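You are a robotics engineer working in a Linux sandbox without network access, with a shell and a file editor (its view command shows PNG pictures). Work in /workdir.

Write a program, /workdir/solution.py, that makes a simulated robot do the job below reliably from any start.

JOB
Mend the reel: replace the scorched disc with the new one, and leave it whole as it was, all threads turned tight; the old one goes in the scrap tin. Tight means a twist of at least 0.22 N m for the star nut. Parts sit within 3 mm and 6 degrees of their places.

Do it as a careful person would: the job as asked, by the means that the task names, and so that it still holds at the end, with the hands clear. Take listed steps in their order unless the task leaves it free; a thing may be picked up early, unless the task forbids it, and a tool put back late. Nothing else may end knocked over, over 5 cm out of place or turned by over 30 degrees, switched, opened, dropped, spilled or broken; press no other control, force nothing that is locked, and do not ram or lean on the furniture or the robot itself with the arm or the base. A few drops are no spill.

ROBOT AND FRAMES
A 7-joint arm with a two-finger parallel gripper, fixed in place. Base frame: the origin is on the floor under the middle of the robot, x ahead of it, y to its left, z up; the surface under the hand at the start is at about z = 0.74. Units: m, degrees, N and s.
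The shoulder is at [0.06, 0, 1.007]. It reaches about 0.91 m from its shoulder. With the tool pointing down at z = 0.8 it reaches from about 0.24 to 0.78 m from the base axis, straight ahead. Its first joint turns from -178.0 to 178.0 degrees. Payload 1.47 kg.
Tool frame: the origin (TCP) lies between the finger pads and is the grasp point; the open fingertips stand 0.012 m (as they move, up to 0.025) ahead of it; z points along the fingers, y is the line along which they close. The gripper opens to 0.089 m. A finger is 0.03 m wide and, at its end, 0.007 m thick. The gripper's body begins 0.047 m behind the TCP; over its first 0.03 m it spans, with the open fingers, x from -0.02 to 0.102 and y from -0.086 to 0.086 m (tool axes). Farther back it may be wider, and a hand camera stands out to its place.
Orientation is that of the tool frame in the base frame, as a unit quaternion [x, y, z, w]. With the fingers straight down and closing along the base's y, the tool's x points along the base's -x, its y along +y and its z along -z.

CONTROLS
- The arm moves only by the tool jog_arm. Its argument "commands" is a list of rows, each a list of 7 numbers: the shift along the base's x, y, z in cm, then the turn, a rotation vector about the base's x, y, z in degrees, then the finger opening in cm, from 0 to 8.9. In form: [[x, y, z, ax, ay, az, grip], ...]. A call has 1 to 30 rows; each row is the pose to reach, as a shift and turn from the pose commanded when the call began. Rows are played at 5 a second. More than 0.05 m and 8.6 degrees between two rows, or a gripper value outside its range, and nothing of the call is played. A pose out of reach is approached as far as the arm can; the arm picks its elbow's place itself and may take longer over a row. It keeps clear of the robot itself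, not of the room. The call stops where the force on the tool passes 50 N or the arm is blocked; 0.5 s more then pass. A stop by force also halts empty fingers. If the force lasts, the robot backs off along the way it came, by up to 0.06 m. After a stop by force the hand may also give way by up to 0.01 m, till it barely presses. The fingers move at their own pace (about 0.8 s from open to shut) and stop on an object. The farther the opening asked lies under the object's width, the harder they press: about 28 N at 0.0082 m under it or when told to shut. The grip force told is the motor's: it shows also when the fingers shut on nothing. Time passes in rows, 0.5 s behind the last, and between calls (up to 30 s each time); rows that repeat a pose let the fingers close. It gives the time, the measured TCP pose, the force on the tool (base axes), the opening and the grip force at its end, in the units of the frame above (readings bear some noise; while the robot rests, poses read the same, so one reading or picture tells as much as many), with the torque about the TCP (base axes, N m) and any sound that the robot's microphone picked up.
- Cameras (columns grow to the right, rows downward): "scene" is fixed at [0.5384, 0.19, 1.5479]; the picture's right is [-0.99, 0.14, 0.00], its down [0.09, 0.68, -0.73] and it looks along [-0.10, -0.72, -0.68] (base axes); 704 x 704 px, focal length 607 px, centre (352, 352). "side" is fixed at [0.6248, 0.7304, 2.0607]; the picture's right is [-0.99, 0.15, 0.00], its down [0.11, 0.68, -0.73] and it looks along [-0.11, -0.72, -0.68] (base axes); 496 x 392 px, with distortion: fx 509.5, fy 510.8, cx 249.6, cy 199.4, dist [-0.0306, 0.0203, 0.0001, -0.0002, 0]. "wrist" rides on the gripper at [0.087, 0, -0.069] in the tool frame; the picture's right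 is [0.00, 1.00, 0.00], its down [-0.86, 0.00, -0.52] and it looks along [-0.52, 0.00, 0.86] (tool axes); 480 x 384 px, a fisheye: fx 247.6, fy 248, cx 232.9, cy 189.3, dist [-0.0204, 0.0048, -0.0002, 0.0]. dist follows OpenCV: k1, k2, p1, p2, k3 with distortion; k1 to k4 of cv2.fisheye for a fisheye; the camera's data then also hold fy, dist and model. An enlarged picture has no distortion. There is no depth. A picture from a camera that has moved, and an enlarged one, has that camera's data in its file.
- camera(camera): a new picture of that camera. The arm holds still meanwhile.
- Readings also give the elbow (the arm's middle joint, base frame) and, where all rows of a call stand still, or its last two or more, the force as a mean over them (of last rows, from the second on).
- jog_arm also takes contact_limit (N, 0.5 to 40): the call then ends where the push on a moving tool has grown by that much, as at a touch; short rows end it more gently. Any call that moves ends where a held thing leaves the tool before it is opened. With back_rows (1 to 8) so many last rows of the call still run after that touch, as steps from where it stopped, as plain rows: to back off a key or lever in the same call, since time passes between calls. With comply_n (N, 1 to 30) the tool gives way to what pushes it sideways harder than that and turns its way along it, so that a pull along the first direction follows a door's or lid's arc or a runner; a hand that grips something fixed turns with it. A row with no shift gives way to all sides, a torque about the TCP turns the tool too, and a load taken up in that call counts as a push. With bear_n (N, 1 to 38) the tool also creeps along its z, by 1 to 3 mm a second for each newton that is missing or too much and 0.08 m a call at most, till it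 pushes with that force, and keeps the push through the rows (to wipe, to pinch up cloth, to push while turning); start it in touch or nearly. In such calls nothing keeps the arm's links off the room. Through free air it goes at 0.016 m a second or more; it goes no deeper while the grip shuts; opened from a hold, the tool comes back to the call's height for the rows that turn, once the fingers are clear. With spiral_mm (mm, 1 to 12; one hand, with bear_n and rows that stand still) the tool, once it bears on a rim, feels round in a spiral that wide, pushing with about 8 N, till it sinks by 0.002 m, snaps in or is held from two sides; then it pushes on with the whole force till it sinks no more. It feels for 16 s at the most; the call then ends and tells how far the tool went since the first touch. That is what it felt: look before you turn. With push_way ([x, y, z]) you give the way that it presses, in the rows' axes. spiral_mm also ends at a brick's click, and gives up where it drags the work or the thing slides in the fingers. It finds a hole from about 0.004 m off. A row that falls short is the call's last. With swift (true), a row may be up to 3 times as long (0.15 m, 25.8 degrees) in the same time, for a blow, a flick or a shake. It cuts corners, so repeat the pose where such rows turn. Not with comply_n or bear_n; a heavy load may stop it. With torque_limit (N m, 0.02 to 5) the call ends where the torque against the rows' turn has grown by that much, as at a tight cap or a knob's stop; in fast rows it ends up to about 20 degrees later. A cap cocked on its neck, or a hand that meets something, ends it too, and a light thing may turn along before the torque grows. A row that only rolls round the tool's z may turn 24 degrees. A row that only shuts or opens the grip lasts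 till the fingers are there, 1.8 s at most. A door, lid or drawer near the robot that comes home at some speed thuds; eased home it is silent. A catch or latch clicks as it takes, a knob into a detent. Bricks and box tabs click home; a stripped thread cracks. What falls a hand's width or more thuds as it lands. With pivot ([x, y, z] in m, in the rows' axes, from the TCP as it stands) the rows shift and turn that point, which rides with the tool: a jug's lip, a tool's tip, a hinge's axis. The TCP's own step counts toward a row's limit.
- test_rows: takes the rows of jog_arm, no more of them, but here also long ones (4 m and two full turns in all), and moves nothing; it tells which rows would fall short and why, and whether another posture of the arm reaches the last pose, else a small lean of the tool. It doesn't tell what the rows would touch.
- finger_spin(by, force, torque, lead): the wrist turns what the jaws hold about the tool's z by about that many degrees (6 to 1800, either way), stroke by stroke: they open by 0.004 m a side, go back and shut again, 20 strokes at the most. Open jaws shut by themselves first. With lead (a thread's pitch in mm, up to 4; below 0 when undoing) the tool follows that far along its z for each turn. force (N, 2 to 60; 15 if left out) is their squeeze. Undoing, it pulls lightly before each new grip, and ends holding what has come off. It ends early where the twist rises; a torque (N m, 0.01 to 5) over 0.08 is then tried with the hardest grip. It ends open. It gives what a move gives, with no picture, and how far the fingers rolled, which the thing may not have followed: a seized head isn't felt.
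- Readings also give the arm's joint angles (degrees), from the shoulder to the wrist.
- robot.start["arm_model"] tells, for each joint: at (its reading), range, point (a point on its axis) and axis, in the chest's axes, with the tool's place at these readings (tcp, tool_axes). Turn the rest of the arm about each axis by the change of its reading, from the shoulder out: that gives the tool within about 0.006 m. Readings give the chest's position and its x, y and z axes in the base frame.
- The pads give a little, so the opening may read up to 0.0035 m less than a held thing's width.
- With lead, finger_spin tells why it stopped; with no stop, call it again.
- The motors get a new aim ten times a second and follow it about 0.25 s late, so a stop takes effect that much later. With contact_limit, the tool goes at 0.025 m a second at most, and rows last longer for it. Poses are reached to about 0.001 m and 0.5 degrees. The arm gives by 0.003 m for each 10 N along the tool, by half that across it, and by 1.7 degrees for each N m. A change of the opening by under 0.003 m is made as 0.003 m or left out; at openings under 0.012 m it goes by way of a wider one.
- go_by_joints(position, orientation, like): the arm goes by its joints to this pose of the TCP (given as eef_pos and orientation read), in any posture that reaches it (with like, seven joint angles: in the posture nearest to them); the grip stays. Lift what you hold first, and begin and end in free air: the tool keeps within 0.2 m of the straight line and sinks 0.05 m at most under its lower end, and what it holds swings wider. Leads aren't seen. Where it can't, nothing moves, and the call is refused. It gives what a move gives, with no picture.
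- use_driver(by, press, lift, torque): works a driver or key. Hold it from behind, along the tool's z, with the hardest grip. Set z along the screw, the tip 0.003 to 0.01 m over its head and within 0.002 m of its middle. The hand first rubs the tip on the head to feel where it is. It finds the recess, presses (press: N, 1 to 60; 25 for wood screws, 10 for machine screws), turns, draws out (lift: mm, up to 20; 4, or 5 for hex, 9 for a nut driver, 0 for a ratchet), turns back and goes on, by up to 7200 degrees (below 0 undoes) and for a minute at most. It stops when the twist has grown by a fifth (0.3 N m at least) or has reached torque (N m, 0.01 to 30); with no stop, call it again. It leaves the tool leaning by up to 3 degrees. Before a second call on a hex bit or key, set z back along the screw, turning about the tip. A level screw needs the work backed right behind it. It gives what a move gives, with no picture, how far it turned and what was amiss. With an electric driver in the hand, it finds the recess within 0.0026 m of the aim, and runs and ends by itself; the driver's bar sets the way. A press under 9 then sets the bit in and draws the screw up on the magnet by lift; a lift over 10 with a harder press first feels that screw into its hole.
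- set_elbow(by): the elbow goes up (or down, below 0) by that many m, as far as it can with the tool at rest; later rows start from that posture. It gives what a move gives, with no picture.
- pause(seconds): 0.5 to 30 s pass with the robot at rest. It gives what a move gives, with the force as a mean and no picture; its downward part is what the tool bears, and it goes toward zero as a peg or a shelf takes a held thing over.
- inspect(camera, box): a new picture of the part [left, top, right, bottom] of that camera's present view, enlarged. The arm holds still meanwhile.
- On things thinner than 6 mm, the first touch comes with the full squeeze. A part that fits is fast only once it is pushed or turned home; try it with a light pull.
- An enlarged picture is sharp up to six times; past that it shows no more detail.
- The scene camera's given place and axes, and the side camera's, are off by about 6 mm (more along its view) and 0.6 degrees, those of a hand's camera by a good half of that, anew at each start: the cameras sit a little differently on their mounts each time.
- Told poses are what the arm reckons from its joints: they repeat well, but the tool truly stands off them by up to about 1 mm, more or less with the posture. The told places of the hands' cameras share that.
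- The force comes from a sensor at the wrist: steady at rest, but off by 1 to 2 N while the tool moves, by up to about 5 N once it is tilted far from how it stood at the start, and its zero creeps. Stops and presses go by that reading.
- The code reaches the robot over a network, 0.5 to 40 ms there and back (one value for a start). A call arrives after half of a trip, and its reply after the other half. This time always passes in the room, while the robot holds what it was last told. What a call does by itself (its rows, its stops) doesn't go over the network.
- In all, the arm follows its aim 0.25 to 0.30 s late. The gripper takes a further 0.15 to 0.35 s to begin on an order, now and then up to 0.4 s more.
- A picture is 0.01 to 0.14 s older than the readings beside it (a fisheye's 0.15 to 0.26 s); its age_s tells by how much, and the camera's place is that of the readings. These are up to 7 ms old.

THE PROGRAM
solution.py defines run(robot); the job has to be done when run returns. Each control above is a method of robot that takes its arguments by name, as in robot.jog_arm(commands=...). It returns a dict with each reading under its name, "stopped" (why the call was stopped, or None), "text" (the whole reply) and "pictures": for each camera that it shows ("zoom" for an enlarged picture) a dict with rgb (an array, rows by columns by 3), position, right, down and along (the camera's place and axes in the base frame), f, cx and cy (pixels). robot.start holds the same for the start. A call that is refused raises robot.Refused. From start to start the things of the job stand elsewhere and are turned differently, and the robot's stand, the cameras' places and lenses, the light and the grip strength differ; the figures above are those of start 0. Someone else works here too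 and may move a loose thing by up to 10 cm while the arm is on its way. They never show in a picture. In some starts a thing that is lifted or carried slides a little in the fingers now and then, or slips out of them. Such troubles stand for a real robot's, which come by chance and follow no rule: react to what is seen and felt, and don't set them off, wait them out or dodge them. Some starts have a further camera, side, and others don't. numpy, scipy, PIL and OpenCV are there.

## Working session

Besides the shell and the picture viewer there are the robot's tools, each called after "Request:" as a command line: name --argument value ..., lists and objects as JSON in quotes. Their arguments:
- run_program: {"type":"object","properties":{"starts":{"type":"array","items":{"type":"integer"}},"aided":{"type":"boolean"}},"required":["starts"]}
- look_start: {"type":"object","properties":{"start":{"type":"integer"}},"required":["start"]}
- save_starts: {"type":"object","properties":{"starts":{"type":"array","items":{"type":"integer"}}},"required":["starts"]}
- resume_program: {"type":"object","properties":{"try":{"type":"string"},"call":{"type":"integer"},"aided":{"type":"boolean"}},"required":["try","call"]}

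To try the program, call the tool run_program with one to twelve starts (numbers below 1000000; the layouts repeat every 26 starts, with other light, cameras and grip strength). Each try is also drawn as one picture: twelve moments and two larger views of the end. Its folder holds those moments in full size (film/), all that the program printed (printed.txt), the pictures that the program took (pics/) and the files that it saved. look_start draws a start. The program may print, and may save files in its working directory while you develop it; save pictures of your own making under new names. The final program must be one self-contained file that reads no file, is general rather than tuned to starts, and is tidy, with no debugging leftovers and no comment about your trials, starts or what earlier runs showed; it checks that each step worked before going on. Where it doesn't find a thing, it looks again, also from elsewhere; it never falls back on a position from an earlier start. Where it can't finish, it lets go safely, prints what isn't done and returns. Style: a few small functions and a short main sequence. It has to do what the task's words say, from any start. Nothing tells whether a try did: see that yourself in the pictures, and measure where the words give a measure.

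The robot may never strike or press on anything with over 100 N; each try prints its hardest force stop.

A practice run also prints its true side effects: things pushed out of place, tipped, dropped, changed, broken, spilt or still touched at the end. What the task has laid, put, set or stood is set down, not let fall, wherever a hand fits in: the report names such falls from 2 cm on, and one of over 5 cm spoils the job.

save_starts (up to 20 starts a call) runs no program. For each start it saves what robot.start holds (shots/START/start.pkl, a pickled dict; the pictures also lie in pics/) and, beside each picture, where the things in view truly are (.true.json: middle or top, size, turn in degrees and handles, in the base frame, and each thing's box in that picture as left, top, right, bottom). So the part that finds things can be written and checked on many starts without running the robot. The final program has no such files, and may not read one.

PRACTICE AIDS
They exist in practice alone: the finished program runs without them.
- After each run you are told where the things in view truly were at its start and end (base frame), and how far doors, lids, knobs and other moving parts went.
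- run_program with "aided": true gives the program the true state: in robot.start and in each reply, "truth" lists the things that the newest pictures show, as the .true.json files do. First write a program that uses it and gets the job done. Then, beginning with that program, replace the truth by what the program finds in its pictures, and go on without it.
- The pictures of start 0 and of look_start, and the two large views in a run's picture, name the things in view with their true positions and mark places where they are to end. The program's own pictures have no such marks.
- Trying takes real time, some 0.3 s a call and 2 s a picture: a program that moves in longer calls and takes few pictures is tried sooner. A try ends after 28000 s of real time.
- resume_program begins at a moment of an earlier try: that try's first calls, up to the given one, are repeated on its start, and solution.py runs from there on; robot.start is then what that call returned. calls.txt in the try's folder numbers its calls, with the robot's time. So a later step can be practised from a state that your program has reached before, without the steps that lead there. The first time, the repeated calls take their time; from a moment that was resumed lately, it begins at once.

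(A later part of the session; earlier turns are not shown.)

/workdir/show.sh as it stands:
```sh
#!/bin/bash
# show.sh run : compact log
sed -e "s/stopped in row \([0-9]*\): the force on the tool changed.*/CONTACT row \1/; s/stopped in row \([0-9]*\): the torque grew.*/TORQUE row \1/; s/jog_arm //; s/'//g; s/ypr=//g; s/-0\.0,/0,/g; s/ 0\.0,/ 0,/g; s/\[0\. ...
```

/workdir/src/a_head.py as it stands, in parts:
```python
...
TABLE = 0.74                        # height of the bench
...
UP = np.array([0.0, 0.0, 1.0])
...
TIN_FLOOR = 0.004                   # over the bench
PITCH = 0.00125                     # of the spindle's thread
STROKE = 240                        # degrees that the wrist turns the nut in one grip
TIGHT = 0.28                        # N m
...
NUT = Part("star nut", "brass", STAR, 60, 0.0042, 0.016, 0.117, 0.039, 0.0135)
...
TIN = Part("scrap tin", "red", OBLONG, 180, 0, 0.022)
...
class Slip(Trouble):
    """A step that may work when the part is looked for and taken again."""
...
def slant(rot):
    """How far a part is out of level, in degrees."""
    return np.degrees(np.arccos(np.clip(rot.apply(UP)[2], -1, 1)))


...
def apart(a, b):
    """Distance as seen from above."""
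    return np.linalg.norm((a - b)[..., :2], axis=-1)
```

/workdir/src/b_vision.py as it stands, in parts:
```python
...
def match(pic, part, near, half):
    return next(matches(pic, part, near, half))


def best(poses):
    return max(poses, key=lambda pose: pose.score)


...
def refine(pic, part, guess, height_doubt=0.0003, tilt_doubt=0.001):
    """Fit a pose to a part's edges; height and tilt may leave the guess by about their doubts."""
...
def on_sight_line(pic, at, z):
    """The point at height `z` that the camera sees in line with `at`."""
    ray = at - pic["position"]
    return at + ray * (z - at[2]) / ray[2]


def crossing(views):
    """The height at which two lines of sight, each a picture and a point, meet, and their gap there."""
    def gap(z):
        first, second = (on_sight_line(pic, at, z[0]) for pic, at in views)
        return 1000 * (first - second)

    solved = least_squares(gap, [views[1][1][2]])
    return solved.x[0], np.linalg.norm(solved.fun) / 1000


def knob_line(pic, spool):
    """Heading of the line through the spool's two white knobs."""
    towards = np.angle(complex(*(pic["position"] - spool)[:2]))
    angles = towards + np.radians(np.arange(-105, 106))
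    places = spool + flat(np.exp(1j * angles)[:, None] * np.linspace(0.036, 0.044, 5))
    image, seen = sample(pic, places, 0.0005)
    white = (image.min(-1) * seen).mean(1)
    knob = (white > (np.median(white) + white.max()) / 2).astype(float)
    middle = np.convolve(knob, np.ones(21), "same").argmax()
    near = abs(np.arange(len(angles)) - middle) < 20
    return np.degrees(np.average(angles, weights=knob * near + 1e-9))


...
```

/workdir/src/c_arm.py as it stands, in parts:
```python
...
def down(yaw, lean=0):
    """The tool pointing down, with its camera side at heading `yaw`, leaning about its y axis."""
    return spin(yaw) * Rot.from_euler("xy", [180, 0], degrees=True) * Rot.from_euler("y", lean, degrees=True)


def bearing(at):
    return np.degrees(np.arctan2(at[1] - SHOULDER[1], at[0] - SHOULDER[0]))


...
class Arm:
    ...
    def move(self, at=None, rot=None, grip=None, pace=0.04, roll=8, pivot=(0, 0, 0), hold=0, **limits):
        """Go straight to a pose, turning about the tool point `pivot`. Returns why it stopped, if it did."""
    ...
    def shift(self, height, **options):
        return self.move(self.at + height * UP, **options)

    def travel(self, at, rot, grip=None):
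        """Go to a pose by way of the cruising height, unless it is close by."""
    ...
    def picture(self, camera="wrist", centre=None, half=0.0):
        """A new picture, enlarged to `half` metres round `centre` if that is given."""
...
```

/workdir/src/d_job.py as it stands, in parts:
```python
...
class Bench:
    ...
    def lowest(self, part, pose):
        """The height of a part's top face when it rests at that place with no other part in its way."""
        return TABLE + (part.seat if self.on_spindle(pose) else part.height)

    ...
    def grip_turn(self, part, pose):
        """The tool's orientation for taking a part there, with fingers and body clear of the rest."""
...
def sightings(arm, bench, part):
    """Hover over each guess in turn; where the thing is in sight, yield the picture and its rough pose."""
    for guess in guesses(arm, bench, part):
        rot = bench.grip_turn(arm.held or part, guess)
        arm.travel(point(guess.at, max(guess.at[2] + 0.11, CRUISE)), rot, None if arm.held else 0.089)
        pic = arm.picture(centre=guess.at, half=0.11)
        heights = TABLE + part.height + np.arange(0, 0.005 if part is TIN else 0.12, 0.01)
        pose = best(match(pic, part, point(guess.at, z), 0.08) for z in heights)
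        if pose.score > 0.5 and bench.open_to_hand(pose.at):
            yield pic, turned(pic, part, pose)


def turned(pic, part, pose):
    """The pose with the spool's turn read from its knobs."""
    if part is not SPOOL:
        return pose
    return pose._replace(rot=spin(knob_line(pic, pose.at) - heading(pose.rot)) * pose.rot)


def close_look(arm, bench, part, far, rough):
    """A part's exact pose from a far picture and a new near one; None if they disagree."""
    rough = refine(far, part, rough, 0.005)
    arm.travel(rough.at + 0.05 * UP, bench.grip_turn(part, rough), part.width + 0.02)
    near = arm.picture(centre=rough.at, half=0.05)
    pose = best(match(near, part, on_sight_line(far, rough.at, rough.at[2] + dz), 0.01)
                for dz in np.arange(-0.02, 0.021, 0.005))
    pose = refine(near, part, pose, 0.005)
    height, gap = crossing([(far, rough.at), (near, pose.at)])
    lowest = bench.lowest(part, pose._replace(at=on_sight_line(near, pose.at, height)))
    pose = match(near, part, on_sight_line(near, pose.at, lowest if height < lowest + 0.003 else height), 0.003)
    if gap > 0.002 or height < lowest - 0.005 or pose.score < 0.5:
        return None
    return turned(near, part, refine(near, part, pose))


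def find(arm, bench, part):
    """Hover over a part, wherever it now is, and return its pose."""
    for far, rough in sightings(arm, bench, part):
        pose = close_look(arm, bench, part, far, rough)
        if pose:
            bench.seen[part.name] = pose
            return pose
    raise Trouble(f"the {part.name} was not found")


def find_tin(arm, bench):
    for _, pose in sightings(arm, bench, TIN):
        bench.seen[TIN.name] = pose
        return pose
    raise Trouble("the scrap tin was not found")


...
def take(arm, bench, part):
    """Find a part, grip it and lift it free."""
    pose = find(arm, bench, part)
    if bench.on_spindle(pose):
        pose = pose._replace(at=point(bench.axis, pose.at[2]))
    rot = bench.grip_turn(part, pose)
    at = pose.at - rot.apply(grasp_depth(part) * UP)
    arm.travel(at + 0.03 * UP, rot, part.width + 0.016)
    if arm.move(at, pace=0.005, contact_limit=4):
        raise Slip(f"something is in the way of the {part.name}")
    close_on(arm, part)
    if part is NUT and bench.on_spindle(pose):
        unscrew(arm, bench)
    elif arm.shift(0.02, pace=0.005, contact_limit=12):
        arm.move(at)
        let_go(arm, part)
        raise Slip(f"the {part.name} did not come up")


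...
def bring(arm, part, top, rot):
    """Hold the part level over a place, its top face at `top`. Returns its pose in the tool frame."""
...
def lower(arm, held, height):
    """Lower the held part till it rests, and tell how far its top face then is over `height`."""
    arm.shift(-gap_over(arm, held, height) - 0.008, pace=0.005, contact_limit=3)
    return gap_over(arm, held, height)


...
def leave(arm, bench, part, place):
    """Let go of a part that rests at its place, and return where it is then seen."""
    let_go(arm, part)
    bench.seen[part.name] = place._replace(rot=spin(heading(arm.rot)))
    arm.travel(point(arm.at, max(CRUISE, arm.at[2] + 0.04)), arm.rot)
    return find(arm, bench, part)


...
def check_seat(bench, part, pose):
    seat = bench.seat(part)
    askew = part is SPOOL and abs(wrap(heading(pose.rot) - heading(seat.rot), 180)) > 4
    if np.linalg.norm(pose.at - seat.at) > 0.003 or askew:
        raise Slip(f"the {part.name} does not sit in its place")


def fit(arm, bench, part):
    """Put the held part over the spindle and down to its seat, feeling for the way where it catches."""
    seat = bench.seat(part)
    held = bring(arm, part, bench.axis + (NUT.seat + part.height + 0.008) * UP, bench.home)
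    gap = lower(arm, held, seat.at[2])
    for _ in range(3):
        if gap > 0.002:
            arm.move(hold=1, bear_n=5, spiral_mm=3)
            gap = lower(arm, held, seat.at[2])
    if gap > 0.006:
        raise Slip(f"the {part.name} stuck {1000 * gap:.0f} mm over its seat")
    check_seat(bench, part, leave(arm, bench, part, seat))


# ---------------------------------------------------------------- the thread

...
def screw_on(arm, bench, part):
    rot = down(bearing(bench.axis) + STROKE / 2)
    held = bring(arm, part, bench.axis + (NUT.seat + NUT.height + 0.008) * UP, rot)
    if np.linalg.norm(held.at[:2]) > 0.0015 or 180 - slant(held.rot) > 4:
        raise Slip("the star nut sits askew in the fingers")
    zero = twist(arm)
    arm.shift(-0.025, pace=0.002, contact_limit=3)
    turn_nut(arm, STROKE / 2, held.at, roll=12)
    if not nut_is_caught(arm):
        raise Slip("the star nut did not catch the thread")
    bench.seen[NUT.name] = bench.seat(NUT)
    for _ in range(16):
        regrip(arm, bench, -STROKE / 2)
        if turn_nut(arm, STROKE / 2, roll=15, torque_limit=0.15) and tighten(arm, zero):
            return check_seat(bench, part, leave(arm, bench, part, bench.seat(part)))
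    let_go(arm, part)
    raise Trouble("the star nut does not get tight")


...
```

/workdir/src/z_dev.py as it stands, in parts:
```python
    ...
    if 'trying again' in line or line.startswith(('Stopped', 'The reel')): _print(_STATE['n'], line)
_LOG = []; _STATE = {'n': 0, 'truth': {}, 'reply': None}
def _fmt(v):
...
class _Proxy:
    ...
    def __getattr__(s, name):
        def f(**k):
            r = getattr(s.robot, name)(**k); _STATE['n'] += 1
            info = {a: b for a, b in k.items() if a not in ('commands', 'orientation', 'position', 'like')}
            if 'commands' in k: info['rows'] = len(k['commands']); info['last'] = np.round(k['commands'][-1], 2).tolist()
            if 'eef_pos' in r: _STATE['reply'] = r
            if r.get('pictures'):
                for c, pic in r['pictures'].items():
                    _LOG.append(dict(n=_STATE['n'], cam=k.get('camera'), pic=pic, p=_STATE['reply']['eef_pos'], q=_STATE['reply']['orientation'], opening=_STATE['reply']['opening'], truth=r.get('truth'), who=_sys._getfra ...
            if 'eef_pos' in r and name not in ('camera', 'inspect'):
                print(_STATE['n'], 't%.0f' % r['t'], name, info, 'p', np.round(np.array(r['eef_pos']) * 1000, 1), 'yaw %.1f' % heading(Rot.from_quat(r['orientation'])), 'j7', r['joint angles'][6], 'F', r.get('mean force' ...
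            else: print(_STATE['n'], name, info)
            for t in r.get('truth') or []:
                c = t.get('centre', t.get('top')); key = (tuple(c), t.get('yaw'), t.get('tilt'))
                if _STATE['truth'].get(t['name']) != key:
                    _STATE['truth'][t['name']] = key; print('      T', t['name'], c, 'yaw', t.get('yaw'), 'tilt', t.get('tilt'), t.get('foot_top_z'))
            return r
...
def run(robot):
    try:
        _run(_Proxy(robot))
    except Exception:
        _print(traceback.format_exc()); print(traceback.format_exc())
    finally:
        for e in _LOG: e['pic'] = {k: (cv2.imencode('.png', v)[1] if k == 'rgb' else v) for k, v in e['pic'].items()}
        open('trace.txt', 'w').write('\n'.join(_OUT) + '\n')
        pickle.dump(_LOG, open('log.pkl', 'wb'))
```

```bash
cd /workdir; for s in 7 11; do echo "--- $s"; ./show.sh runs/016_start$s 190 | grep -B22 "did not catch" | grep -v pause; done; echo; ./show.sh runs/016_start7 190 | grep -A70 "did not catch" | grep -v pause | grep "CONTACT\|caught\|in_hand\|120"
```

```text
--- 7
355 t476 {rows: 4, last: [15.01, 0.27, 0, 0, 0, -5.55, 2.9]} p [660.1 300.4 905.3] yaw 146.9 j7 -111.4 F [0.2, -0.2, -0.7] Tz 0.0 o 0.0392  
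      T star nut [0.66, 0.3, 0.887] yaw 87.0 tilt 0 [0.879, 0.895]
356 t477 {rows: 1, last: [0, 0, -1.35, 0, 0, 0, 2.9]} p [659.5 299.7 892. ] yaw 146.9 j7 -111.1 F [-0.2, -0.3, -1.6] Tz 0.0 o 0.0392  
      T star nut [0.66, 0.299, 0.873] yaw 87.0 tilt 0 [0.865, 0.882]
358 inspect {camera: wrist, box: [152, 192, 313, 309]}
   > refine (star nut,Pose([659.5 299.7 881.5] [25.  0.  0.] s=0.89),0.0005,0.1000) -> Pose([659.3 299.3 881.2] [26.8  0.4  0.5] s=0.94)
   > in_hand (star nut) -> Pose([ 0.2 -0.6 10.4] [ 120.1   -0.3 -179.8] s=0.94)
359 t479 {rows: 1, last: [0.05, 0.04, -0.01, 0, 0, 0, 2.9]} p [659.9 299.7 891.7] yaw 146.9 j7 -111.1 F [0, 0, -1.0] Tz 0.0 o 0.0392  
      T star nut [0.661, 0.3, 0.873] yaw 87.0 tilt 0 [0.864, 0.881]
   > twist () -> 0.0050
364 t486 {contact_limit: 3, rows: 13, last: [0, 0, -2.5, 0, 0, 0, 2.9]} p [660.4 300.3 877.8] yaw 146.9 j7 -110.9 F [0.2, -0.3, -0.8] Tz 0.0 o 0.0392 CONTACT row 9
      T star nut [0.661, 0.3, 0.859] yaw 87.0 tilt 1 [0.851, 0.868]
365 t490 {rows: 20, last: [-0.12, -0.01, -0.08, 0, 0, 120.01, 2.9]} p [659.5 299.8 877.8] yaw -93.2 j7 114.2 F [0.8, -0.7, -1.3] Tz 0.0 o 0.0392  
      T star nut [0.659, 0.3, 0.859] yaw -154.0 tilt 0 [0.851, 0.868]
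366 t492 {contact_limit: 4, rows: 7, last: [0, 0, 1.2, 0, 0, 0, 2.9]} p [659.  300.2 890. ] yaw -93.1 j7 114.2 F [0.2, 0, -1.1] Tz 0.0 o 0.0392  
      T star nut [0.659, 0.301, 0.871] yaw -153.0 tilt 0 [0.863, 0.88]
   > nut_is_caught () -> False
the star nut did not catch the thread; trying again
--- 11
      T star nut [0.538, -0.396, 0.887] yaw 80.0 tilt 1 [0.878, 0.895]
355 t456 {rows: 1, last: [0, 0, -1.35, 0, 0, 0, 2.9]} p [ 537.3 -396.2  892.7] yaw 80.2 j7 -118.7 F [0.1, -0.2, -0.3] Tz -0.01 o 0.0393  
      T star nut [0.538, -0.396, 0.874] yaw 80.0 tilt 1 [0.866, 0.882]
      T star nut [0.538, -0.395, 0.873] yaw 80.0 tilt 1 [0.865, 0.882]
357 inspect {camera: wrist, box: [153, 192, 315, 308]}
   > refine (star nut,Pose([ 537.3 -395.1  882.2] [20.  0.  0.] s=0.72),0.0005,0.1000) -> Pose([ 537.7 -395.1  882.1] [20.  -0.9  0.4] s=0.83)
   > in_hand (star nut) -> Pose([ 1.1  0.4 10.1] [  60.2    0.9 -179.4] s=0.83)
358 t458 {rows: 1, last: [-0.06, -0.1, -0.04, 0, 0, 0, 2.9]} p [ 536.8 -397.1  891.9] yaw 80.2 j7 -118.8 F [0.1, -0.1, -0.4] Tz -0.01 o 0.0393  
      T star nut [0.537, -0.397, 0.873] yaw 80.0 tilt 1 [0.865, 0.881]
   > twist () -> -0.0100
363 t464 {contact_limit: 3, rows: 13, last: [0, 0, -2.5, 0, 0, 0, 2.9]} p [ 537.1 -397.   878.4] yaw 80.2 j7 -118.7 F [-0.1, 0.3, -0.4] Tz -0.01 o 0.0393 CONTACT row 9
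      T star nut [0.538, -0.396, 0.86] yaw 80.0 tilt 1 [0.851, 0.868]
364 t469 {rows: 21, last: [0.18, 0.1, -0.08, 0, 0, 119.89, 2.9]} p [ 538.5 -395.9  878.4] yaw -159.9 j7 105.4 F [-0.6, 0.3, -0.3] Tz -0.01 o 0.0393  
      T star nut [0.538, -0.396, 0.859] yaw -160.0 tilt 1 [0.851, 0.868]
365 t471 {contact_limit: 4, rows: 7, last: [0, 0, 1.2, 0, 0, 0, 2.9]} p [ 538.2 -396.2  890.3] yaw -159.6 j7 105.6 F [-0.1, 0, -0.5] Tz -0.01 o 0.0393  
      T star nut [0.538, -0.396, 0.871] yaw -160.0 tilt 1 [0.863, 0.88]
   > nut_is_caught () -> False
the star nut did not catch the thread; trying again

   > in_hand (star nut) -> Pose([-1.5 -1.1 11.2] [  60.4   -0.7 -179.9] s=0.98)
373 t504 {contact_limit: 3, rows: 8, last: [0, 0, -3.93, 0, 0, 0, 2.9]} p [510.7 298.2 766.4] yaw 91.0 j7 -49.9 F [0.2, 0, 0.1] Tz 0.01 o 0.0392 CONTACT row 8
   > in_hand (star nut) -> Pose([-0.3 -0.6 11.4] [120.2   0.4 180. ] s=0.97)
403 t541 {contact_limit: 3, rows: 13, last: [0, 0, -2.5, 0, 0, 0, 2.9]} p [660.  300.1 875.1] yaw 146.8 j7 -113.4 F [0.3, -0.4, -0.2] Tz -0.01 o 0.0392 CONTACT row 11
```

```bash
cd /workdir; python3 - <<'E'
p='/workdir/src/b_vision.py'; s=open(p).read()
a=s.index('def crossing('); b=s.index('def knob_line(')
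s=s[:a]+'''def passing(pic, at, upright):
    """Where the line of sight through `at` comes closest to a vertical line."""
    ray = at - pic["position"]
    return at + ray * ((upright - at)[:2] @ ray[:2]) / (ray[:2] @ ray[:2])


'''+s[b:]
open(p,'w').write(s)

p='/workdir/src/d_job.py'; s=open(p).read()
a=s.index('def close_look('); b=s.index('def find(')
s=s[:a]+'''def close_look(arm, bench, part, rough):
    """A part's exact pose from close above a rough one; None if it is not there after all."""
    arm.travel(rough.at + 0.055 * UP, bench.grip_turn(part, rough), part.width + 0.02)
    pic = arm.picture(centre=rough.at, half=0.055)
    pose = best(match(pic, part, rough.at + dz * UP, 0.025) for dz in np.arange(-0.02, 0.021, 0.005))
    at = refine(pic, part, pose, 0.005).at
    places = [on_sight_line(pic, at, TABLE + level + part.height) for level in LEVELS]
    if apart(passing(pic, at, bench.axis), bench.axis) < 0.002:
        places.insert(0, passing(pic, at, bench.axis))
    at = next((place for place in places if abs(place[2] - at[2]) < 0.0075), at)
    pose = match(pic, part, at, 0.003)
    if pose.score < 0.5 or at[2] < bench.lowest(part, pose) - 0.004:
        return None
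    return turned(pic, part, refine(pic, part, pose))


'''+s[b:]
s=s.replace('''    for far, rough in sightings(arm, bench, part):
        pose = close_look(arm, bench, part, far, rough)
''','''    for rough in sightings(arm, bench, part):
        pose = close_look(arm, bench, part, rough)
''')
s=s.replace("for _, pose in sightings(arm, bench, TIN)","for pose in sightings(arm, bench, TIN)")
s=s.replace("yield pic, turned(pic, part, pose)","yield turned(pic, part, pose)")
s=s.replace("where the thing is in sight, yield the picture and its rough pose","where the thing is in sight, yield its rough pose")
s=s.replace('''    if arm.move(at, pace=0.005, contact_limit=4):
        raise Slip(f"something is in the way of the {part.name}")
''','''    if arm.move(at, pace=0.005, contact_limit=4):
        arm.shift(0.0015)
        if arm.at[2] - at[2] > part.bite:
            raise Slip(f"something is in the way of the {part.name}")
''')
a=s.index('def fit('); b=s.index('# ---------------------------------------------------------------- the thread')
s=s[:a]+'''def over_spindle(arm, bench, part, rot):
    return bring(arm, part, bench.axis + (NUT.seat + part.height + 0.008) * UP, rot)


def slide_on(arm, held, height):
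    """Lower the held part along the spindle to that height, feeling for the way where it catches."""
    gap = lower(arm, held, height)
    for _ in range(3):
        if gap > 0.002:
            arm.move(hold=1, bear_n=5, spiral_mm=3)
            gap = lower(arm, held, height)
    if gap > 0.006:
        raise Slip(f"the {arm.held.name} stuck {1000 * gap:.0f} mm too high")


def fit(arm, bench, part):
    seat = bench.seat(part)
    slide_on(arm, over_spindle(arm, bench, part, bench.home), seat.at[2])
    check_seat(bench, part, leave(arm, bench, part, seat))


'''+s[b:]
s=s.replace('''    rot = down(bearing(bench.axis) + STROKE / 2)
    held = bring(arm, part, bench.axis + (NUT.seat + NUT.height + 0.008) * UP, rot)
    if np.linalg.norm(held.at[:2]) > 0.0015 or 180 - slant(held.rot) > 4:''','''    held = over_spindle(arm, bench, part, down(bearing(bench.axis) + STROKE / 2))
    if np.linalg.norm(held.at[:2]) > 0.0025 or 180 - slant(held.rot) > 4:''')
s=s.replace('''    arm.shift(-0.025, pace=0.002, contact_limit=3)
''','''    slide_on(arm, held, TABLE + NUT.seat + THREAD)
''')
open(p,'w').write(s)
p='/workdir/src/a_head.py'; s=open(p).read()
s=s.replace('''PITCH = 0.00125                     # of the spindle's thread
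''','''LEVELS = (0, 0.02, 0.032, 0.066)    # what a part may lie on: bench, board, back plate, spool
THREAD = 0.007                      # how far the nut goes down from the first turn till it is tight
PITCH = 0.00125
''')
open(p,'w').write(s)
p='/workdir/src/z_dev.py'; s=open(p).read()
s=s.replace("if _STATE['truth'].get(t['name']) != key:","if _STATE['truth'].get(t['name']) != key and (r.get('pictures') or r.get('opening', 0) > 0.04 or r.get('stopped')):")
s=s.replace("if 'eef_pos' in r: _STATE['reply'] = r","if 'eef_pos' in r: _STATE['reply'] = r; _TR.append(dict(n=_STATE['n'], t=r['t'], p=r['eef_pos'], q=r['orientation'], o=r['opening'], truth=r.get('truth')))")
s=s.replace("_LOG = [];","_TR = []; _LOG = [];")
s=s.replace("        pickle.dump(_LOG","        pickle.dump(_TR, open('tr.pkl', 'wb'))\n        pickle.dump(_LOG")
open(p,'w').write(s)
E
./build.sh dev; grep -h -B8 "contact_limit': 3, 'rows': 13" runs/015_*/printed.txt | grep "in_hand\|'rows': 13" | sed 's/.*in_hand.*-> //; s/.*\] *p \[/p [/; s/.*} p/p/' | cut -c1-60 | paste - -
```

```text
Pose([-0.8  0.3 11.4] ypr=[  58.9    0.4 -180. ] s=0.92)	p [ 538.1 -395.5  874.9] yaw 80.6 j7 -113.0 F [0.0, -0.6, 0.
Pose([-0.9  0.2 11. ] ypr=[ 117.1    0.6 -179.1] s=0.93)	p [659.5 300.5 874.9] yaw 146.8 j7 -110.6 F [0.1, -0.1, 0.3]
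Pose([-0.   0.  10.3] ypr=[ 119.7    0.  -179. ] s=0.93)	p [660.6 249.5 874.5] yaw 142.7 j7 -114.7 F [0.8, -0.5, 0.5]
Pose([-1.2 -0.2 10.9] ypr=[ 117.5   -1.2 -179.4] s=0.92)	p [660.1 200.1 874.9] yaw 138.5 j7 -113.8 F [-0.3, -0.8, -0.
Pose([-0.4  0.6 12.4] ypr=[  60.1    0.2 -179.6] s=0.95)	p [ 714.7 -219.4  876.1] yaw 101.4 j7 -116.8 F [-0.3, -0.3, 
Pose([-0.6  0.2 10.6] ypr=[ 120.2    0.4 -179.6] s=0.88)	p [660.3 199.7 874.7] yaw 138.4 j7 -110.8 F [0.3, 0.4, -0.6]
Pose([ 0.1 -0.2 10.5] ypr=[  61.8    0.7 -179.3] s=0.87)	p [ 608.3 -325.2  874.7] yaw 89.4 j7 -117.1 F [-0.1, -0.7, -
```

Request:
run_program --starts '[12,13,14,15,16,17,18,19]' --aided true

```text
start 12: the program ran to its end; ended at 603 s after 459 calls; force stops 0; side effects: none; picture: runs/017_start12/film.png
truly, at the start (base frame, m): new disc middle [0.524, -0.092, 0.745], turned -114.0 degrees; reel spool middle [0.66, 0.0, 0.802], turned -90.0 degrees; thrust collar middle [0.66, 0.0, 0.823], turned -90.0 degrees; spring pack middle [0.66, 0.0, 0.834], turned -90.0 degrees; star nut middle [0.66, 0.0, 0.849], turned -90.0 degrees; scrap top [0.648, -0.244, 0.744], turned -95.0 degrees; scrap tin middle [0.648, -0.244, 0.751], turned -95.0 degrees
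truly, at the end (base frame, m): new disc middle [0.66, -0.001, 0.786], turned -93.0 degrees; reel spool middle [0.66, 0.0, 0.802], turned -89.0 degrees; thrust collar middle [0.66, 0.0, 0.823], turned -61.0 degrees; spring pack middle [0.66, 0.0, 0.834], turned -90.0 degrees; star nut middle [0.66, 0.0, 0.849], turned -165.0 degrees; scorched disc middle [0.648, -0.239, 0.749], turned -50.0 degrees; scrap top [0.648, -0.244, 0.744], turned -95.0 degrees; leaflet middle [0.948, -0.094, 0.873], turned -101.0 degrees; scrap tin middle [0.648, -0.244, 0.751], turned -95.0 degrees
242 the new disc left the fingers; trying again
265 the new disc does not sit in its place; trying again
458 The reel is mended, and the scorched disc is in the scrap tin.

start 13: the program ran to its end; ended at 568 s after 422 calls; force stops 0; side effects: none; picture: runs/017_start13/film.png
truly, at the start (base frame, m): new disc middle [0.623, 0.175, 0.745], turned -101.0 degrees; reel spool middle [0.66, 0.35, 0.802], turned -90.0 degrees; thrust collar middle [0.66, 0.35, 0.823], turned -90.0 degrees; spring pack middle [0.66, 0.35, 0.834], turned -90.0 degrees; star nut middle [0.66, 0.35, 0.849], turned -90.0 degrees; scrap top [0.632, 0.014, 0.744], turned -74.0 degrees
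truly, at the end (base frame, m): new disc middle [0.66, 0.35, 0.786], turned -101.0 degrees; reel spool middle [0.66, 0.35, 0.802], turned -89.0 degrees; thrust collar middle [0.66, 0.35, 0.823], turned -110.0 degrees; spring pack middle [0.66, 0.349, 0.834], turned -89.0 degrees; star nut middle [0.66, 0.35, 0.849], turned 42.0 degrees; scorched disc middle [0.636, 0.015, 0.749], turned -130.0 degrees; scrap top [0.632, 0.014, 0.744], turned -74.0 degrees; leaflet middle [0.954, 0.341, 0.873], turned -104.0 degrees; scrap tin middle [0.632, 0.014, 0.751], turned -74.0 degrees
421 The reel is mended, and the scorched disc is in the scrap tin.

start 14: the program ran to its end; ended at 365 s after 271 calls; force stops 0; side effects: none; picture: runs/017_start14/film.png
truly, at the start (base frame, m): new disc middle [0.734, 0.102, 0.745], turned -82.0 degrees; reel spool middle [0.71, 0.25, 0.802], turned -90.0 degrees; thrust collar middle [0.71, 0.25, 0.823], turned -90.0 degrees; spring pack middle [0.71, 0.25, 0.834], turned -90.0 degrees; star nut middle [0.71, 0.25, 0.849], turned -90.0 degrees; scrap top [0.545, 0.121, 0.744], turned 119.0 degrees; scrap tin middle [0.545, 0.121, 0.751], turned 119.0 degrees
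truly, at the end (base frame, m): new disc middle [0.734, 0.102, 0.745], turned -82.0 degrees; reel spool middle [0.71, 0.25, 0.802], turned -90.0 degrees; thrust collar middle [0.517, 0.355, 0.745], turned -90.0 degrees; spring pack middle [0.597, 0.377, 0.747], turned -89.0 degrees; star nut middle [0.558, 0.278, 0.748], turned 92.0 degrees; scrap top [0.545, 0.121, 0.744], turned 119.0 degrees; leaflet middle [0.948, 0.15, 0.873], turned -93.0 degrees; scrap tin middle [0.545, 0.121, 0.751], turned 119.0 degrees
175 the fingers missed the spool; trying again
189 the fingers missed the spool; trying again
203 the fingers missed the spool; trying again
215 the fingers missed the spool; trying again
225 the fingers missed the spool; trying again
235 the fingers missed the spool; trying again
245 the fingers missed the spool; trying again
270 the fingers missed the spool; trying again
270 Stopped: the spool could not be put in place. Not done: park the spool; scrap the scorched disc; fit the new disc; fit the spool; fit the thrust collar; fit the spring pack; screw_on the star nut

start 15: the program ran to its end; ended at 743 s after 539 calls; force stops 0; side effects: none; picture: runs/017_start15/film.png
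truly, at the start (base frame, m): new disc middle [0.663, 0.065, 0.745], turned 124.0 degrees; reel spool middle [0.66, 0.2, 0.802], turned -90.0 degrees; thrust collar middle [0.66, 0.2, 0.823], turned -90.0 degrees; spring pack middle [0.66, 0.2, 0.834], turned -90.0 degrees; star nut middle [0.66, 0.2, 0.849], turned -90.0 degrees; scrap top [0.722, -0.066, 0.744], turned -55.0 degrees
truly, at the end (base frame, m): new disc middle [0.66, 0.2, 0.786], turned 124.0 degrees; reel spool middle [0.66, 0.2, 0.802], turned -90.0 degrees; thrust collar middle [0.66, 0.2, 0.823], turned -109.0 degrees; spring pack middle [0.66, 0.2, 0.834], turned -90.0 degrees; star nut middle [0.66, 0.2, 0.849], turned 33.0 degrees; scorched disc middle [0.72, -0.066, 0.749], turned 20.0 degrees; scrap top [0.722, -0.066, 0.744], turned -55.0 degrees; leaflet middle [0.942, 0.304, 0.873], turned -99.0 degrees; scrap tin middle [0.722, -0.066, 0.751], turned -55.0 degrees
176 the fingers missed the spool; trying again
190 the fingers missed the spool; trying again
204 the fingers missed the spool; trying again
218 the fingers missed the spool; trying again
232 the fingers missed the spool; trying again
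246 the fingers missed the spool; trying again
538 The reel is mended, and the scorched disc is in the scrap tin.

start 16: the program ran to its end; ended at 707 s after 476 calls; force stops 0; side effects: none; picture: runs/017_start16/film.png
truly, at the start (base frame, m): new disc middle [0.735, 0.003, 0.745], turned 21.0 degrees; reel spool middle [0.66, 0.2, 0.802], turned -90.0 degrees; thrust collar middle [0.66, 0.2, 0.823], turned -90.0 degrees; spring pack middle [0.66, 0.2, 0.834], turned -90.0 degrees; star nut middle [0.66, 0.2, 0.849], turned -90.0 degrees; scrap top [0.663, -0.139, 0.744], turned -115.0 degrees
truly, at the end (base frame, m): new disc middle [0.66, 0.2, 0.786], turned -90.0 degrees; reel spool middle [0.661, 0.2, 0.802], turned -89.0 degrees; thrust collar middle [0.66, 0.201, 0.823], turned -89.0 degrees; spring pack middle [0.66, 0.2, 0.834], turned 139.0 degrees; star nut middle [0.66, 0.2, 0.849], turned -29.0 degrees; scorched disc middle [0.662, -0.138, 0.749], turned -70.0 degrees; scrap top [0.663, -0.139, 0.744], turned -115.0 degrees; leaflet middle [0.929, 0.303, 0.873], turned -91.0 degrees; scrap tin middle [0.663, -0.139, 0.751], turned -115.0 degrees
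364 the star nut did not catch the thread; trying again
475 The reel is mended, and the scorched disc is in the scrap tin.

start 17: the program ran to its end; ended at 1198 s after 951 calls; force stops 0; side effects: none; picture: runs/017_start17/film.png
truly, at the start (base frame, m): new disc middle [0.566, 0.079, 0.745], turned -19.0 degrees; reel spool middle [0.66, 0.3, 0.802], turned -90.0 degrees; thrust collar middle [0.66, 0.3, 0.823], turned -90.0 degrees; spring pack middle [0.66, 0.3, 0.834], turned -90.0 degrees; star nut middle [0.66, 0.3, 0.849], turned -90.0 degrees; scrap top [0.753, -0.039, 0.744], turned -108.0 degrees
truly, at the end (base frame, m): 
94 the star nut left the fingers; trying again
129 the star nut left the fingers; trying again
203 the spring pack left the fingers; trying again
351 the new disc does not sit in its place; trying again
361 the new disc left the fingers; trying again
490 the star nut did not catch the thread; trying again
595 the star nut sits askew in the fingers; trying again
597 the star nut left the fingers; trying again
625 the star nut did not catch the thread; trying again
677 the star nut sits askew in the fingers; trying again
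950 Stopped: the star nut was not found. Not done: screw_on the star nut

start 18: the program ran to its end; ended at 597 s after 435 calls; force stops 0; side effects: none; picture: runs/017_start18/film.png
truly, at the start (base frame, m): new disc middle [0.65, -0.012, 0.745], turned 84.0 degrees; reel spool middle [0.66, 0.2, 0.802], turned -90.0 degrees; thrust collar middle [0.66, 0.2, 0.823], turned -90.0 degrees; spring pack middle [0.66, 0.2, 0.834], turned -90.0 degrees; star nut middle [0.66, 0.2, 0.849], turned -90.0 degrees; scrap top [0.715, -0.143, 0.744], turned -63.0 degrees
truly, at the end (base frame, m): new disc middle [0.66, 0.2, 0.786], turned 82.0 degrees; reel spool middle [0.66, 0.2, 0.802], turned -89.0 degrees; thrust collar middle [0.66, 0.2, 0.823], turned -150.0 degrees; spring pack middle [0.66, 0.2, 0.834], turned -89.0 degrees; star nut middle [0.66, 0.2, 0.849], turned 29.0 degrees; scorched disc middle [0.717, -0.142, 0.749], turned 0.0 degrees; scrap top [0.715, -0.143, 0.744], turned -63.0 degrees; leaflet middle [0.94, 0.27, 0.873], turned -74.0 degrees; scrap tin middle [0.715, -0.143, 0.751], turned -63.0 degrees
286 the fingers missed the thrust collar; trying again
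434 The reel is mended, and the scorched disc is in the scrap tin.

start 19: the program ran to its end; ended at 565 s after 411 calls; force stops 0; side effects: none; picture: runs/017_start19/film.png
truly, at the start (base frame, m): new disc middle [0.507, -0.033, 0.745], turned -5.0 degrees; reel spool middle [0.66, 0.1, 0.802], turned -90.0 degrees; thrust collar middle [0.66, 0.1, 0.823], turned -90.0 degrees; spring pack middle [0.66, 0.1, 0.834], turned -90.0 degrees; star nut middle [0.66, 0.1, 0.849], turned -90.0 degrees; scrap top [0.642, -0.157, 0.744], turned -36.0 degrees; scrap tin middle [0.642, -0.157, 0.751], turned -36.0 degrees
truly, at the end (base frame, m): new disc middle [0.66, 0.1, 0.786], turned -6.0 degrees; reel spool middle [0.66, 0.1, 0.802], turned -90.0 degrees; thrust collar middle [0.66, 0.1, 0.823], turned -90.0 degrees; spring pack middle [0.66, 0.1, 0.834], turned -90.0 degrees; star nut middle [0.66, 0.1, 0.849], turned 25.0 degrees; scorched disc middle [0.642, -0.154, 0.749], turned -90.0 degrees; scrap top [0.642, -0.157, 0.744], turned -36.0 degrees; leaflet middle [0.898, 0.154, 0.873], turned -75.0 degrees; scrap tin middle [0.642, -0.157, 0.751], turned -36.0 degrees
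410 The reel is mended, and the scorched disc is in the scrap tin.
```

```bash
cd /workdir; ./show.sh runs/017_start14 170 | awk '/===== shift_part.*spool,park/,/^189 /' | grep -v "pause"; echo; ./show.sh runs/017_start18 170 | grep -B22 "missed the thrust" | grep -v pause
```

```text
===== shift_part (.,.,spool,park)
161 t220 {rows: 3, last: [0, 0, 10.0, 0, 0, 0, 8.9]} p [517.6 354.9 905.1] yaw 91.3 j7 -47.2 F [-0.4, 0.1, -0.9] Tz -0.01 o 0.0888  
162 t222 {rows: 6, last: [19.25, -10.56, 2.3, 0, 0, 0, 8.9]} p [710.4 248.8 927.9] yaw 91.3 j7 -66.6 F [-0.3, 0.1, -0.6] Tz 0.0 o 0.0888  
164 inspect {camera: wrist, box: [98, 16, 369, 269]}
   > best (..) -> Pose([725.6 169.8 824. ] [0. 0. 0.] s=0.73)
   > knob_line ([0.7256 0.1698 0.824 ]) -> 116.6652
165 t225 {rows: 1, last: [0, 0, 0, 0, 0, 0, 5.2]} p [710.2 249.3 928.4] yaw 91.3 j7 -66.6 F [-0.35, 0.13, -0.5] Tz -0.01 o 0.0516  
166 t226 {rows: 4, last: [1.51, -7.95, -2.3, 0, 0, 25.33, 5.2]} p [725.5 169.8 905.4] yaw 116.7 j7 -96.5 F [-0.3, 0.2, -0.3] Tz -0.02 o 0.0516  
167 t227 {rows: 1, last: [0, 0, -2.6, 0, 0, 0, 5.2]} p [725.  169.9 878.7] yaw 116.7 j7 -96.0 F [-0.5, 0.3, -0.8] Tz -0.01 o 0.0516  
169 inspect {camera: wrist, box: [138, 109, 329, 274]}
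   > best (..) -> Pose([719.2 145.1 809. ] [0. 0. 0.] s=0.69)
   > refine (spool,Pose([719.2 145.1 809. ] [0. 0. 0.] s=0.69),0.0050) -> Pose([720.5 140.8 804.3] [ 0. -0. -0.] s=0.47)
   > refine (spool,Pose([720.6 139.7 804. ] [0. 0. 0.] s=0.81)) -> Pose([720.6 140.4 804. ] [ 0. -0. -0.] s=0.47)
   > knob_line ([0.7206 0.1404 0.804 ]) -> 207.4861
   > close_look (spool,Pose([725.6 169.8 824. ] [116.7   0.    0. ] s=0.73)) -> Pose([720.6 140.4 804. ] [-152.5   -0.    -0. ] s=0.47)
170 t230 {rows: 1, last: [0, 0, 2.6, 0, 0, 0, 4.8]} p [725.2 169.2 904.8] yaw 116.7 j7 -96.4 F [-0.3, 0.1, -0.3] Tz -0.01 o 0.0476  
171 t233 {rows: 12, last: [-0.5, -2.93, 0, 0, 0, -89.18, 4.8]} p [720.8 140.5 904.9] yaw 27.4 j7 -14.2 F [-0.4, 0.2, -0.4] Tz -0.01 o 0.0476  
172 t234 {rows: 2, last: [0, 0, -5.59, 0, 0, 0, 4.8]} p [720.8 140.2 849.5] yaw 27.7 j7 -14.2 F [-0.5, 0.1, 0.1] Tz 0.0 o 0.0476  
173 t236 {contact_limit: 4, rows: 7, last: [0, 0, -3.0, 0, 0, 0, 4.8]} p [720.5 140.2 819.3] yaw 27.7 j7 -14.2 F [-0.4, 0.1, -0.5] Tz -0.01 o 0.0476  
174 t237 {rows: 2, last: [0, 0, 0, 0, 0, 0, 2.2]} p [720.5 140.2 819.2] yaw 27.7 j7 -14.2 F [-0.41, 0.1, -0.45] Tz -0.01 o 0.0216  
175 t238 {rows: 1, last: [0, 0, 0, 0, 0, 0, 4.8]} p [720.5 140.1 819.2] yaw 27.7 j7 -14.2 F [-0.39, 0.08, -0.44] Tz 0.0 o 0.0476  
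the fingers missed the spool; trying again
176 t240 {rows: 3, last: [0, 0, 9.49, 0, 0, 0, 8.9]} p [720.8 139.9 913.8] yaw 27.7 j7 -14.4 F [-0.4, 0, -0.5] Tz -0.01 o 0.0884  
178 inspect {camera: wrist, box: [97, 15, 369, 269]}
   > best (..) -> Pose([748.4 119.8 804. ] [0. 0. 0.] s=0.85)
   > knob_line ([0.7484 0.1198 0.804 ]) -> -37.1188
179 t243 {rows: 1, last: [0, 0, 0, 0, 0, 0, 5.2]} p [720.8 139.9 913.7] yaw 27.7 j7 -14.4 F [-0.36, 0.01, -0.5] Tz -0.01 o 0.0524  
180 t245 {rows: 9, last: [2.78, -2.07, -0.9, 0, 0, -64.6, 5.2]} p [748.7 119.8 905. ] yaw -37.1 j7 45.1 F [-0.2, 0.2, -0.4] Tz 0.0 o 0.0524  
181 t246 {rows: 2, last: [0, 0, -4.6, 0, 0, 0, 5.2]} p [748.4 119.5 858.7] yaw -36.9 j7 44.6 F [-0.3, 0.1, -0.3] Tz -0.01 o 0.0524  
183 inspect {camera: wrist, box: [137, 109, 329, 274]}
   > best (..) -> Pose([753.2  95.1 789. ] [0. 0. 0.] s=0.60)
   > refine (spool,Pose([753.2  95.1 789. ] [0. 0. 0.] s=0.60),0.0050) -> Pose([751.9  95.6 787.5] [-0.  0. -0.] s=0.39)
   > refine (spool,Pose([750.9  94.7 784. ] [0. 0. 0.] s=0.55)) -> Pose([749.4  94.5 784. ] [-0.  0.  0.] s=0.29)
   > knob_line ([0.7494 0.0945 0.784 ]) -> -94.9053
   > close_look (spool,Pose([748.4 119.8 804. ] [-37.1   0.    0. ] s=0.85)) -> Pose([749.4  94.5 784. ] [-94.9   0.    0. ] s=0.29)
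184 t248 {rows: 2, last: [0, 0, 4.6, 0, 0, 0, 4.8]} p [748.1 119.5 904.6] yaw -37.0 j7 44.9 F [-0.4, 0.3, -0.4] Tz -0.01 o 0.0484  
185 t252 {rows: 16, last: [0.09, -2.53, 0, 0, 0, 122.21, 4.8]} p [749.1  95.  904. ] yaw 85.2 j7 -73.9 F [-0.4, 0.3, -0.7] Tz -0.01 o 0.0484  
186 t253 {rows: 2, last: [0, 0, -7.59, 0, 0, 0, 4.8]} p [749.1  94.2 829.5] yaw 85.1 j7 -73.0 F [-0.4, 0.3, -0.6] Tz -0.02 o 0.0484  
187 t255 {contact_limit: 4, rows: 7, last: [0, 0, -3.0, 0, 0, 0, 4.8]} p [749.4  94.3 799.2] yaw 85.1 j7 -72.8 F [-0.4, 0.2, -0.3] Tz -0.01 o 0.0484  
188 t256 {rows: 2, last: [0, 0, 0, 0, 0, 0, 2.2]} p [749.4  94.3 799.1] yaw 85.1 j7 -72.8 F [-0.44, 0.24, -0.39] Tz -0.01 o 0.0224  
189 t258 {rows: 1, last: [0, 0, 0, 0, 0, 0, 4.8]} p [749.4  94.3 799.1] yaw 85.1 j7 -72.8 F [-0.42, 0.22, -0.38] Tz -0.01 o 0.0484  

   > knob_line ([0.661  0.1998 0.8171]) -> 91.7352
   > close_look (spool,Pose([662.  198.2 814. ] [92.5  0.   0. ] s=0.74)) -> Pose([661.  199.8 817.1] [91.7 -0.  -0. ] s=0.56)
   > shift_part (spool,fit) -> None
===== shift_part (.,.,thrust collar,fit)
274 t371 {rows: 1, last: [0, 0, 3.6, 0, 0, 0, 8.9]} p [661.4 198.2 905.2] yaw 92.3 j7 -74.7 F [0.3, -0.1, -0.2] Tz -0.02 o 0.0889  
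275 t373 {rows: 8, last: [-6.73, -15.07, 0, 0, 0, 58.85, 8.9]} p [594.3  47.6 904.7] yaw 151.3 j7 -145.2 F [0.1, 0.4, -0.7] Tz 0.0 o 0.0889  
277 inspect {camera: wrist, box: [116, 21, 349, 240]}
   > best (..) -> Pose([581.3  54.3 790. ] [0. 0. 0.] s=0.71)
278 t376 {rows: 1, last: [0, 0, 0, 0, 0, 0, 5.3]} p [594.4  47.7 904.9] yaw 151.3 j7 -145.1 F [0.07, 0.28, -0.15] Tz -0.02 o 0.0528  
279 t378 {rows: 8, last: [-1.34, 0.67, 0, 0, 0, -60.0, 5.3]} p [581.2  54.2 905.4] yaw 91.1 j7 -85.4 F [0.1, 0.1, -0.1] Tz -0.01 o 0.0528  
280 t379 {rows: 2, last: [0, 0, -6.0, 0, 0, 0, 5.3]} p [581.3  53.9 844.6] yaw 91.3 j7 -86.4 F [0.7, 0.2, -0.1] Tz -0.02 o 0.0528  
282 inspect {camera: wrist, box: [137, 106, 330, 273]}
   > best (..) -> Pose([592.2  61.8 770. ] [0. 0. 0.] s=0.65)
   > refine (thrust collar,Pose([592.2  61.8 770. ] [0. 0. 0.] s=0.65),0.0050) -> Pose([593.2  59.  766.2] [-0. -0. -0.] s=0.38)
   > refine (thrust collar,Pose([592.8  61.9 770. ] [0. 0. 0.] s=0.64)) -> Pose([592.5  61.3 770. ] [0. 0. 0.] s=0.36)
   > close_look (thrust collar,Pose([581.3  54.3 790. ] [0. 0. 0.] s=0.71)) -> Pose([592.5  61.3 770. ] [0. 0. 0.] s=0.36)
283 t381 {rows: 1, last: [1.12, 0.7, -2.85, 0, 0, 0, 4.9]} p [592.6  61.7 816. ] yaw 91.3 j7 -85.9 F [0.1, 0.3, 0.1] Tz -0.02 o 0.0488  
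284 t383 {contact_limit: 4, rows: 7, last: [0, 0, -3.0, 0, 0, 0, 4.9]} p [592.3  61.5 786. ] yaw 91.3 j7 -86.0 F [-0.1, 0.1, -0.2] Tz -0.01 o 0.0488  
285 t385 {rows: 2, last: [0, 0, 0, 0, 0, 0, 2.3]} p [592.3  61.5 786. ] yaw 91.3 j7 -86.0 F [-0.07, 0.22, -0.09] Tz -0.02 o 0.0229  
286 t386 {rows: 1, last: [0, 0, 0, 0, 0, 0, 4.9]} p [592.3  61.4 786. ] yaw 91.3 j7 -86.0 F [-0.06, 0.24, -0.07] Tz -0.02 o 0.0488  
the fingers missed the thrust collar; trying again
```

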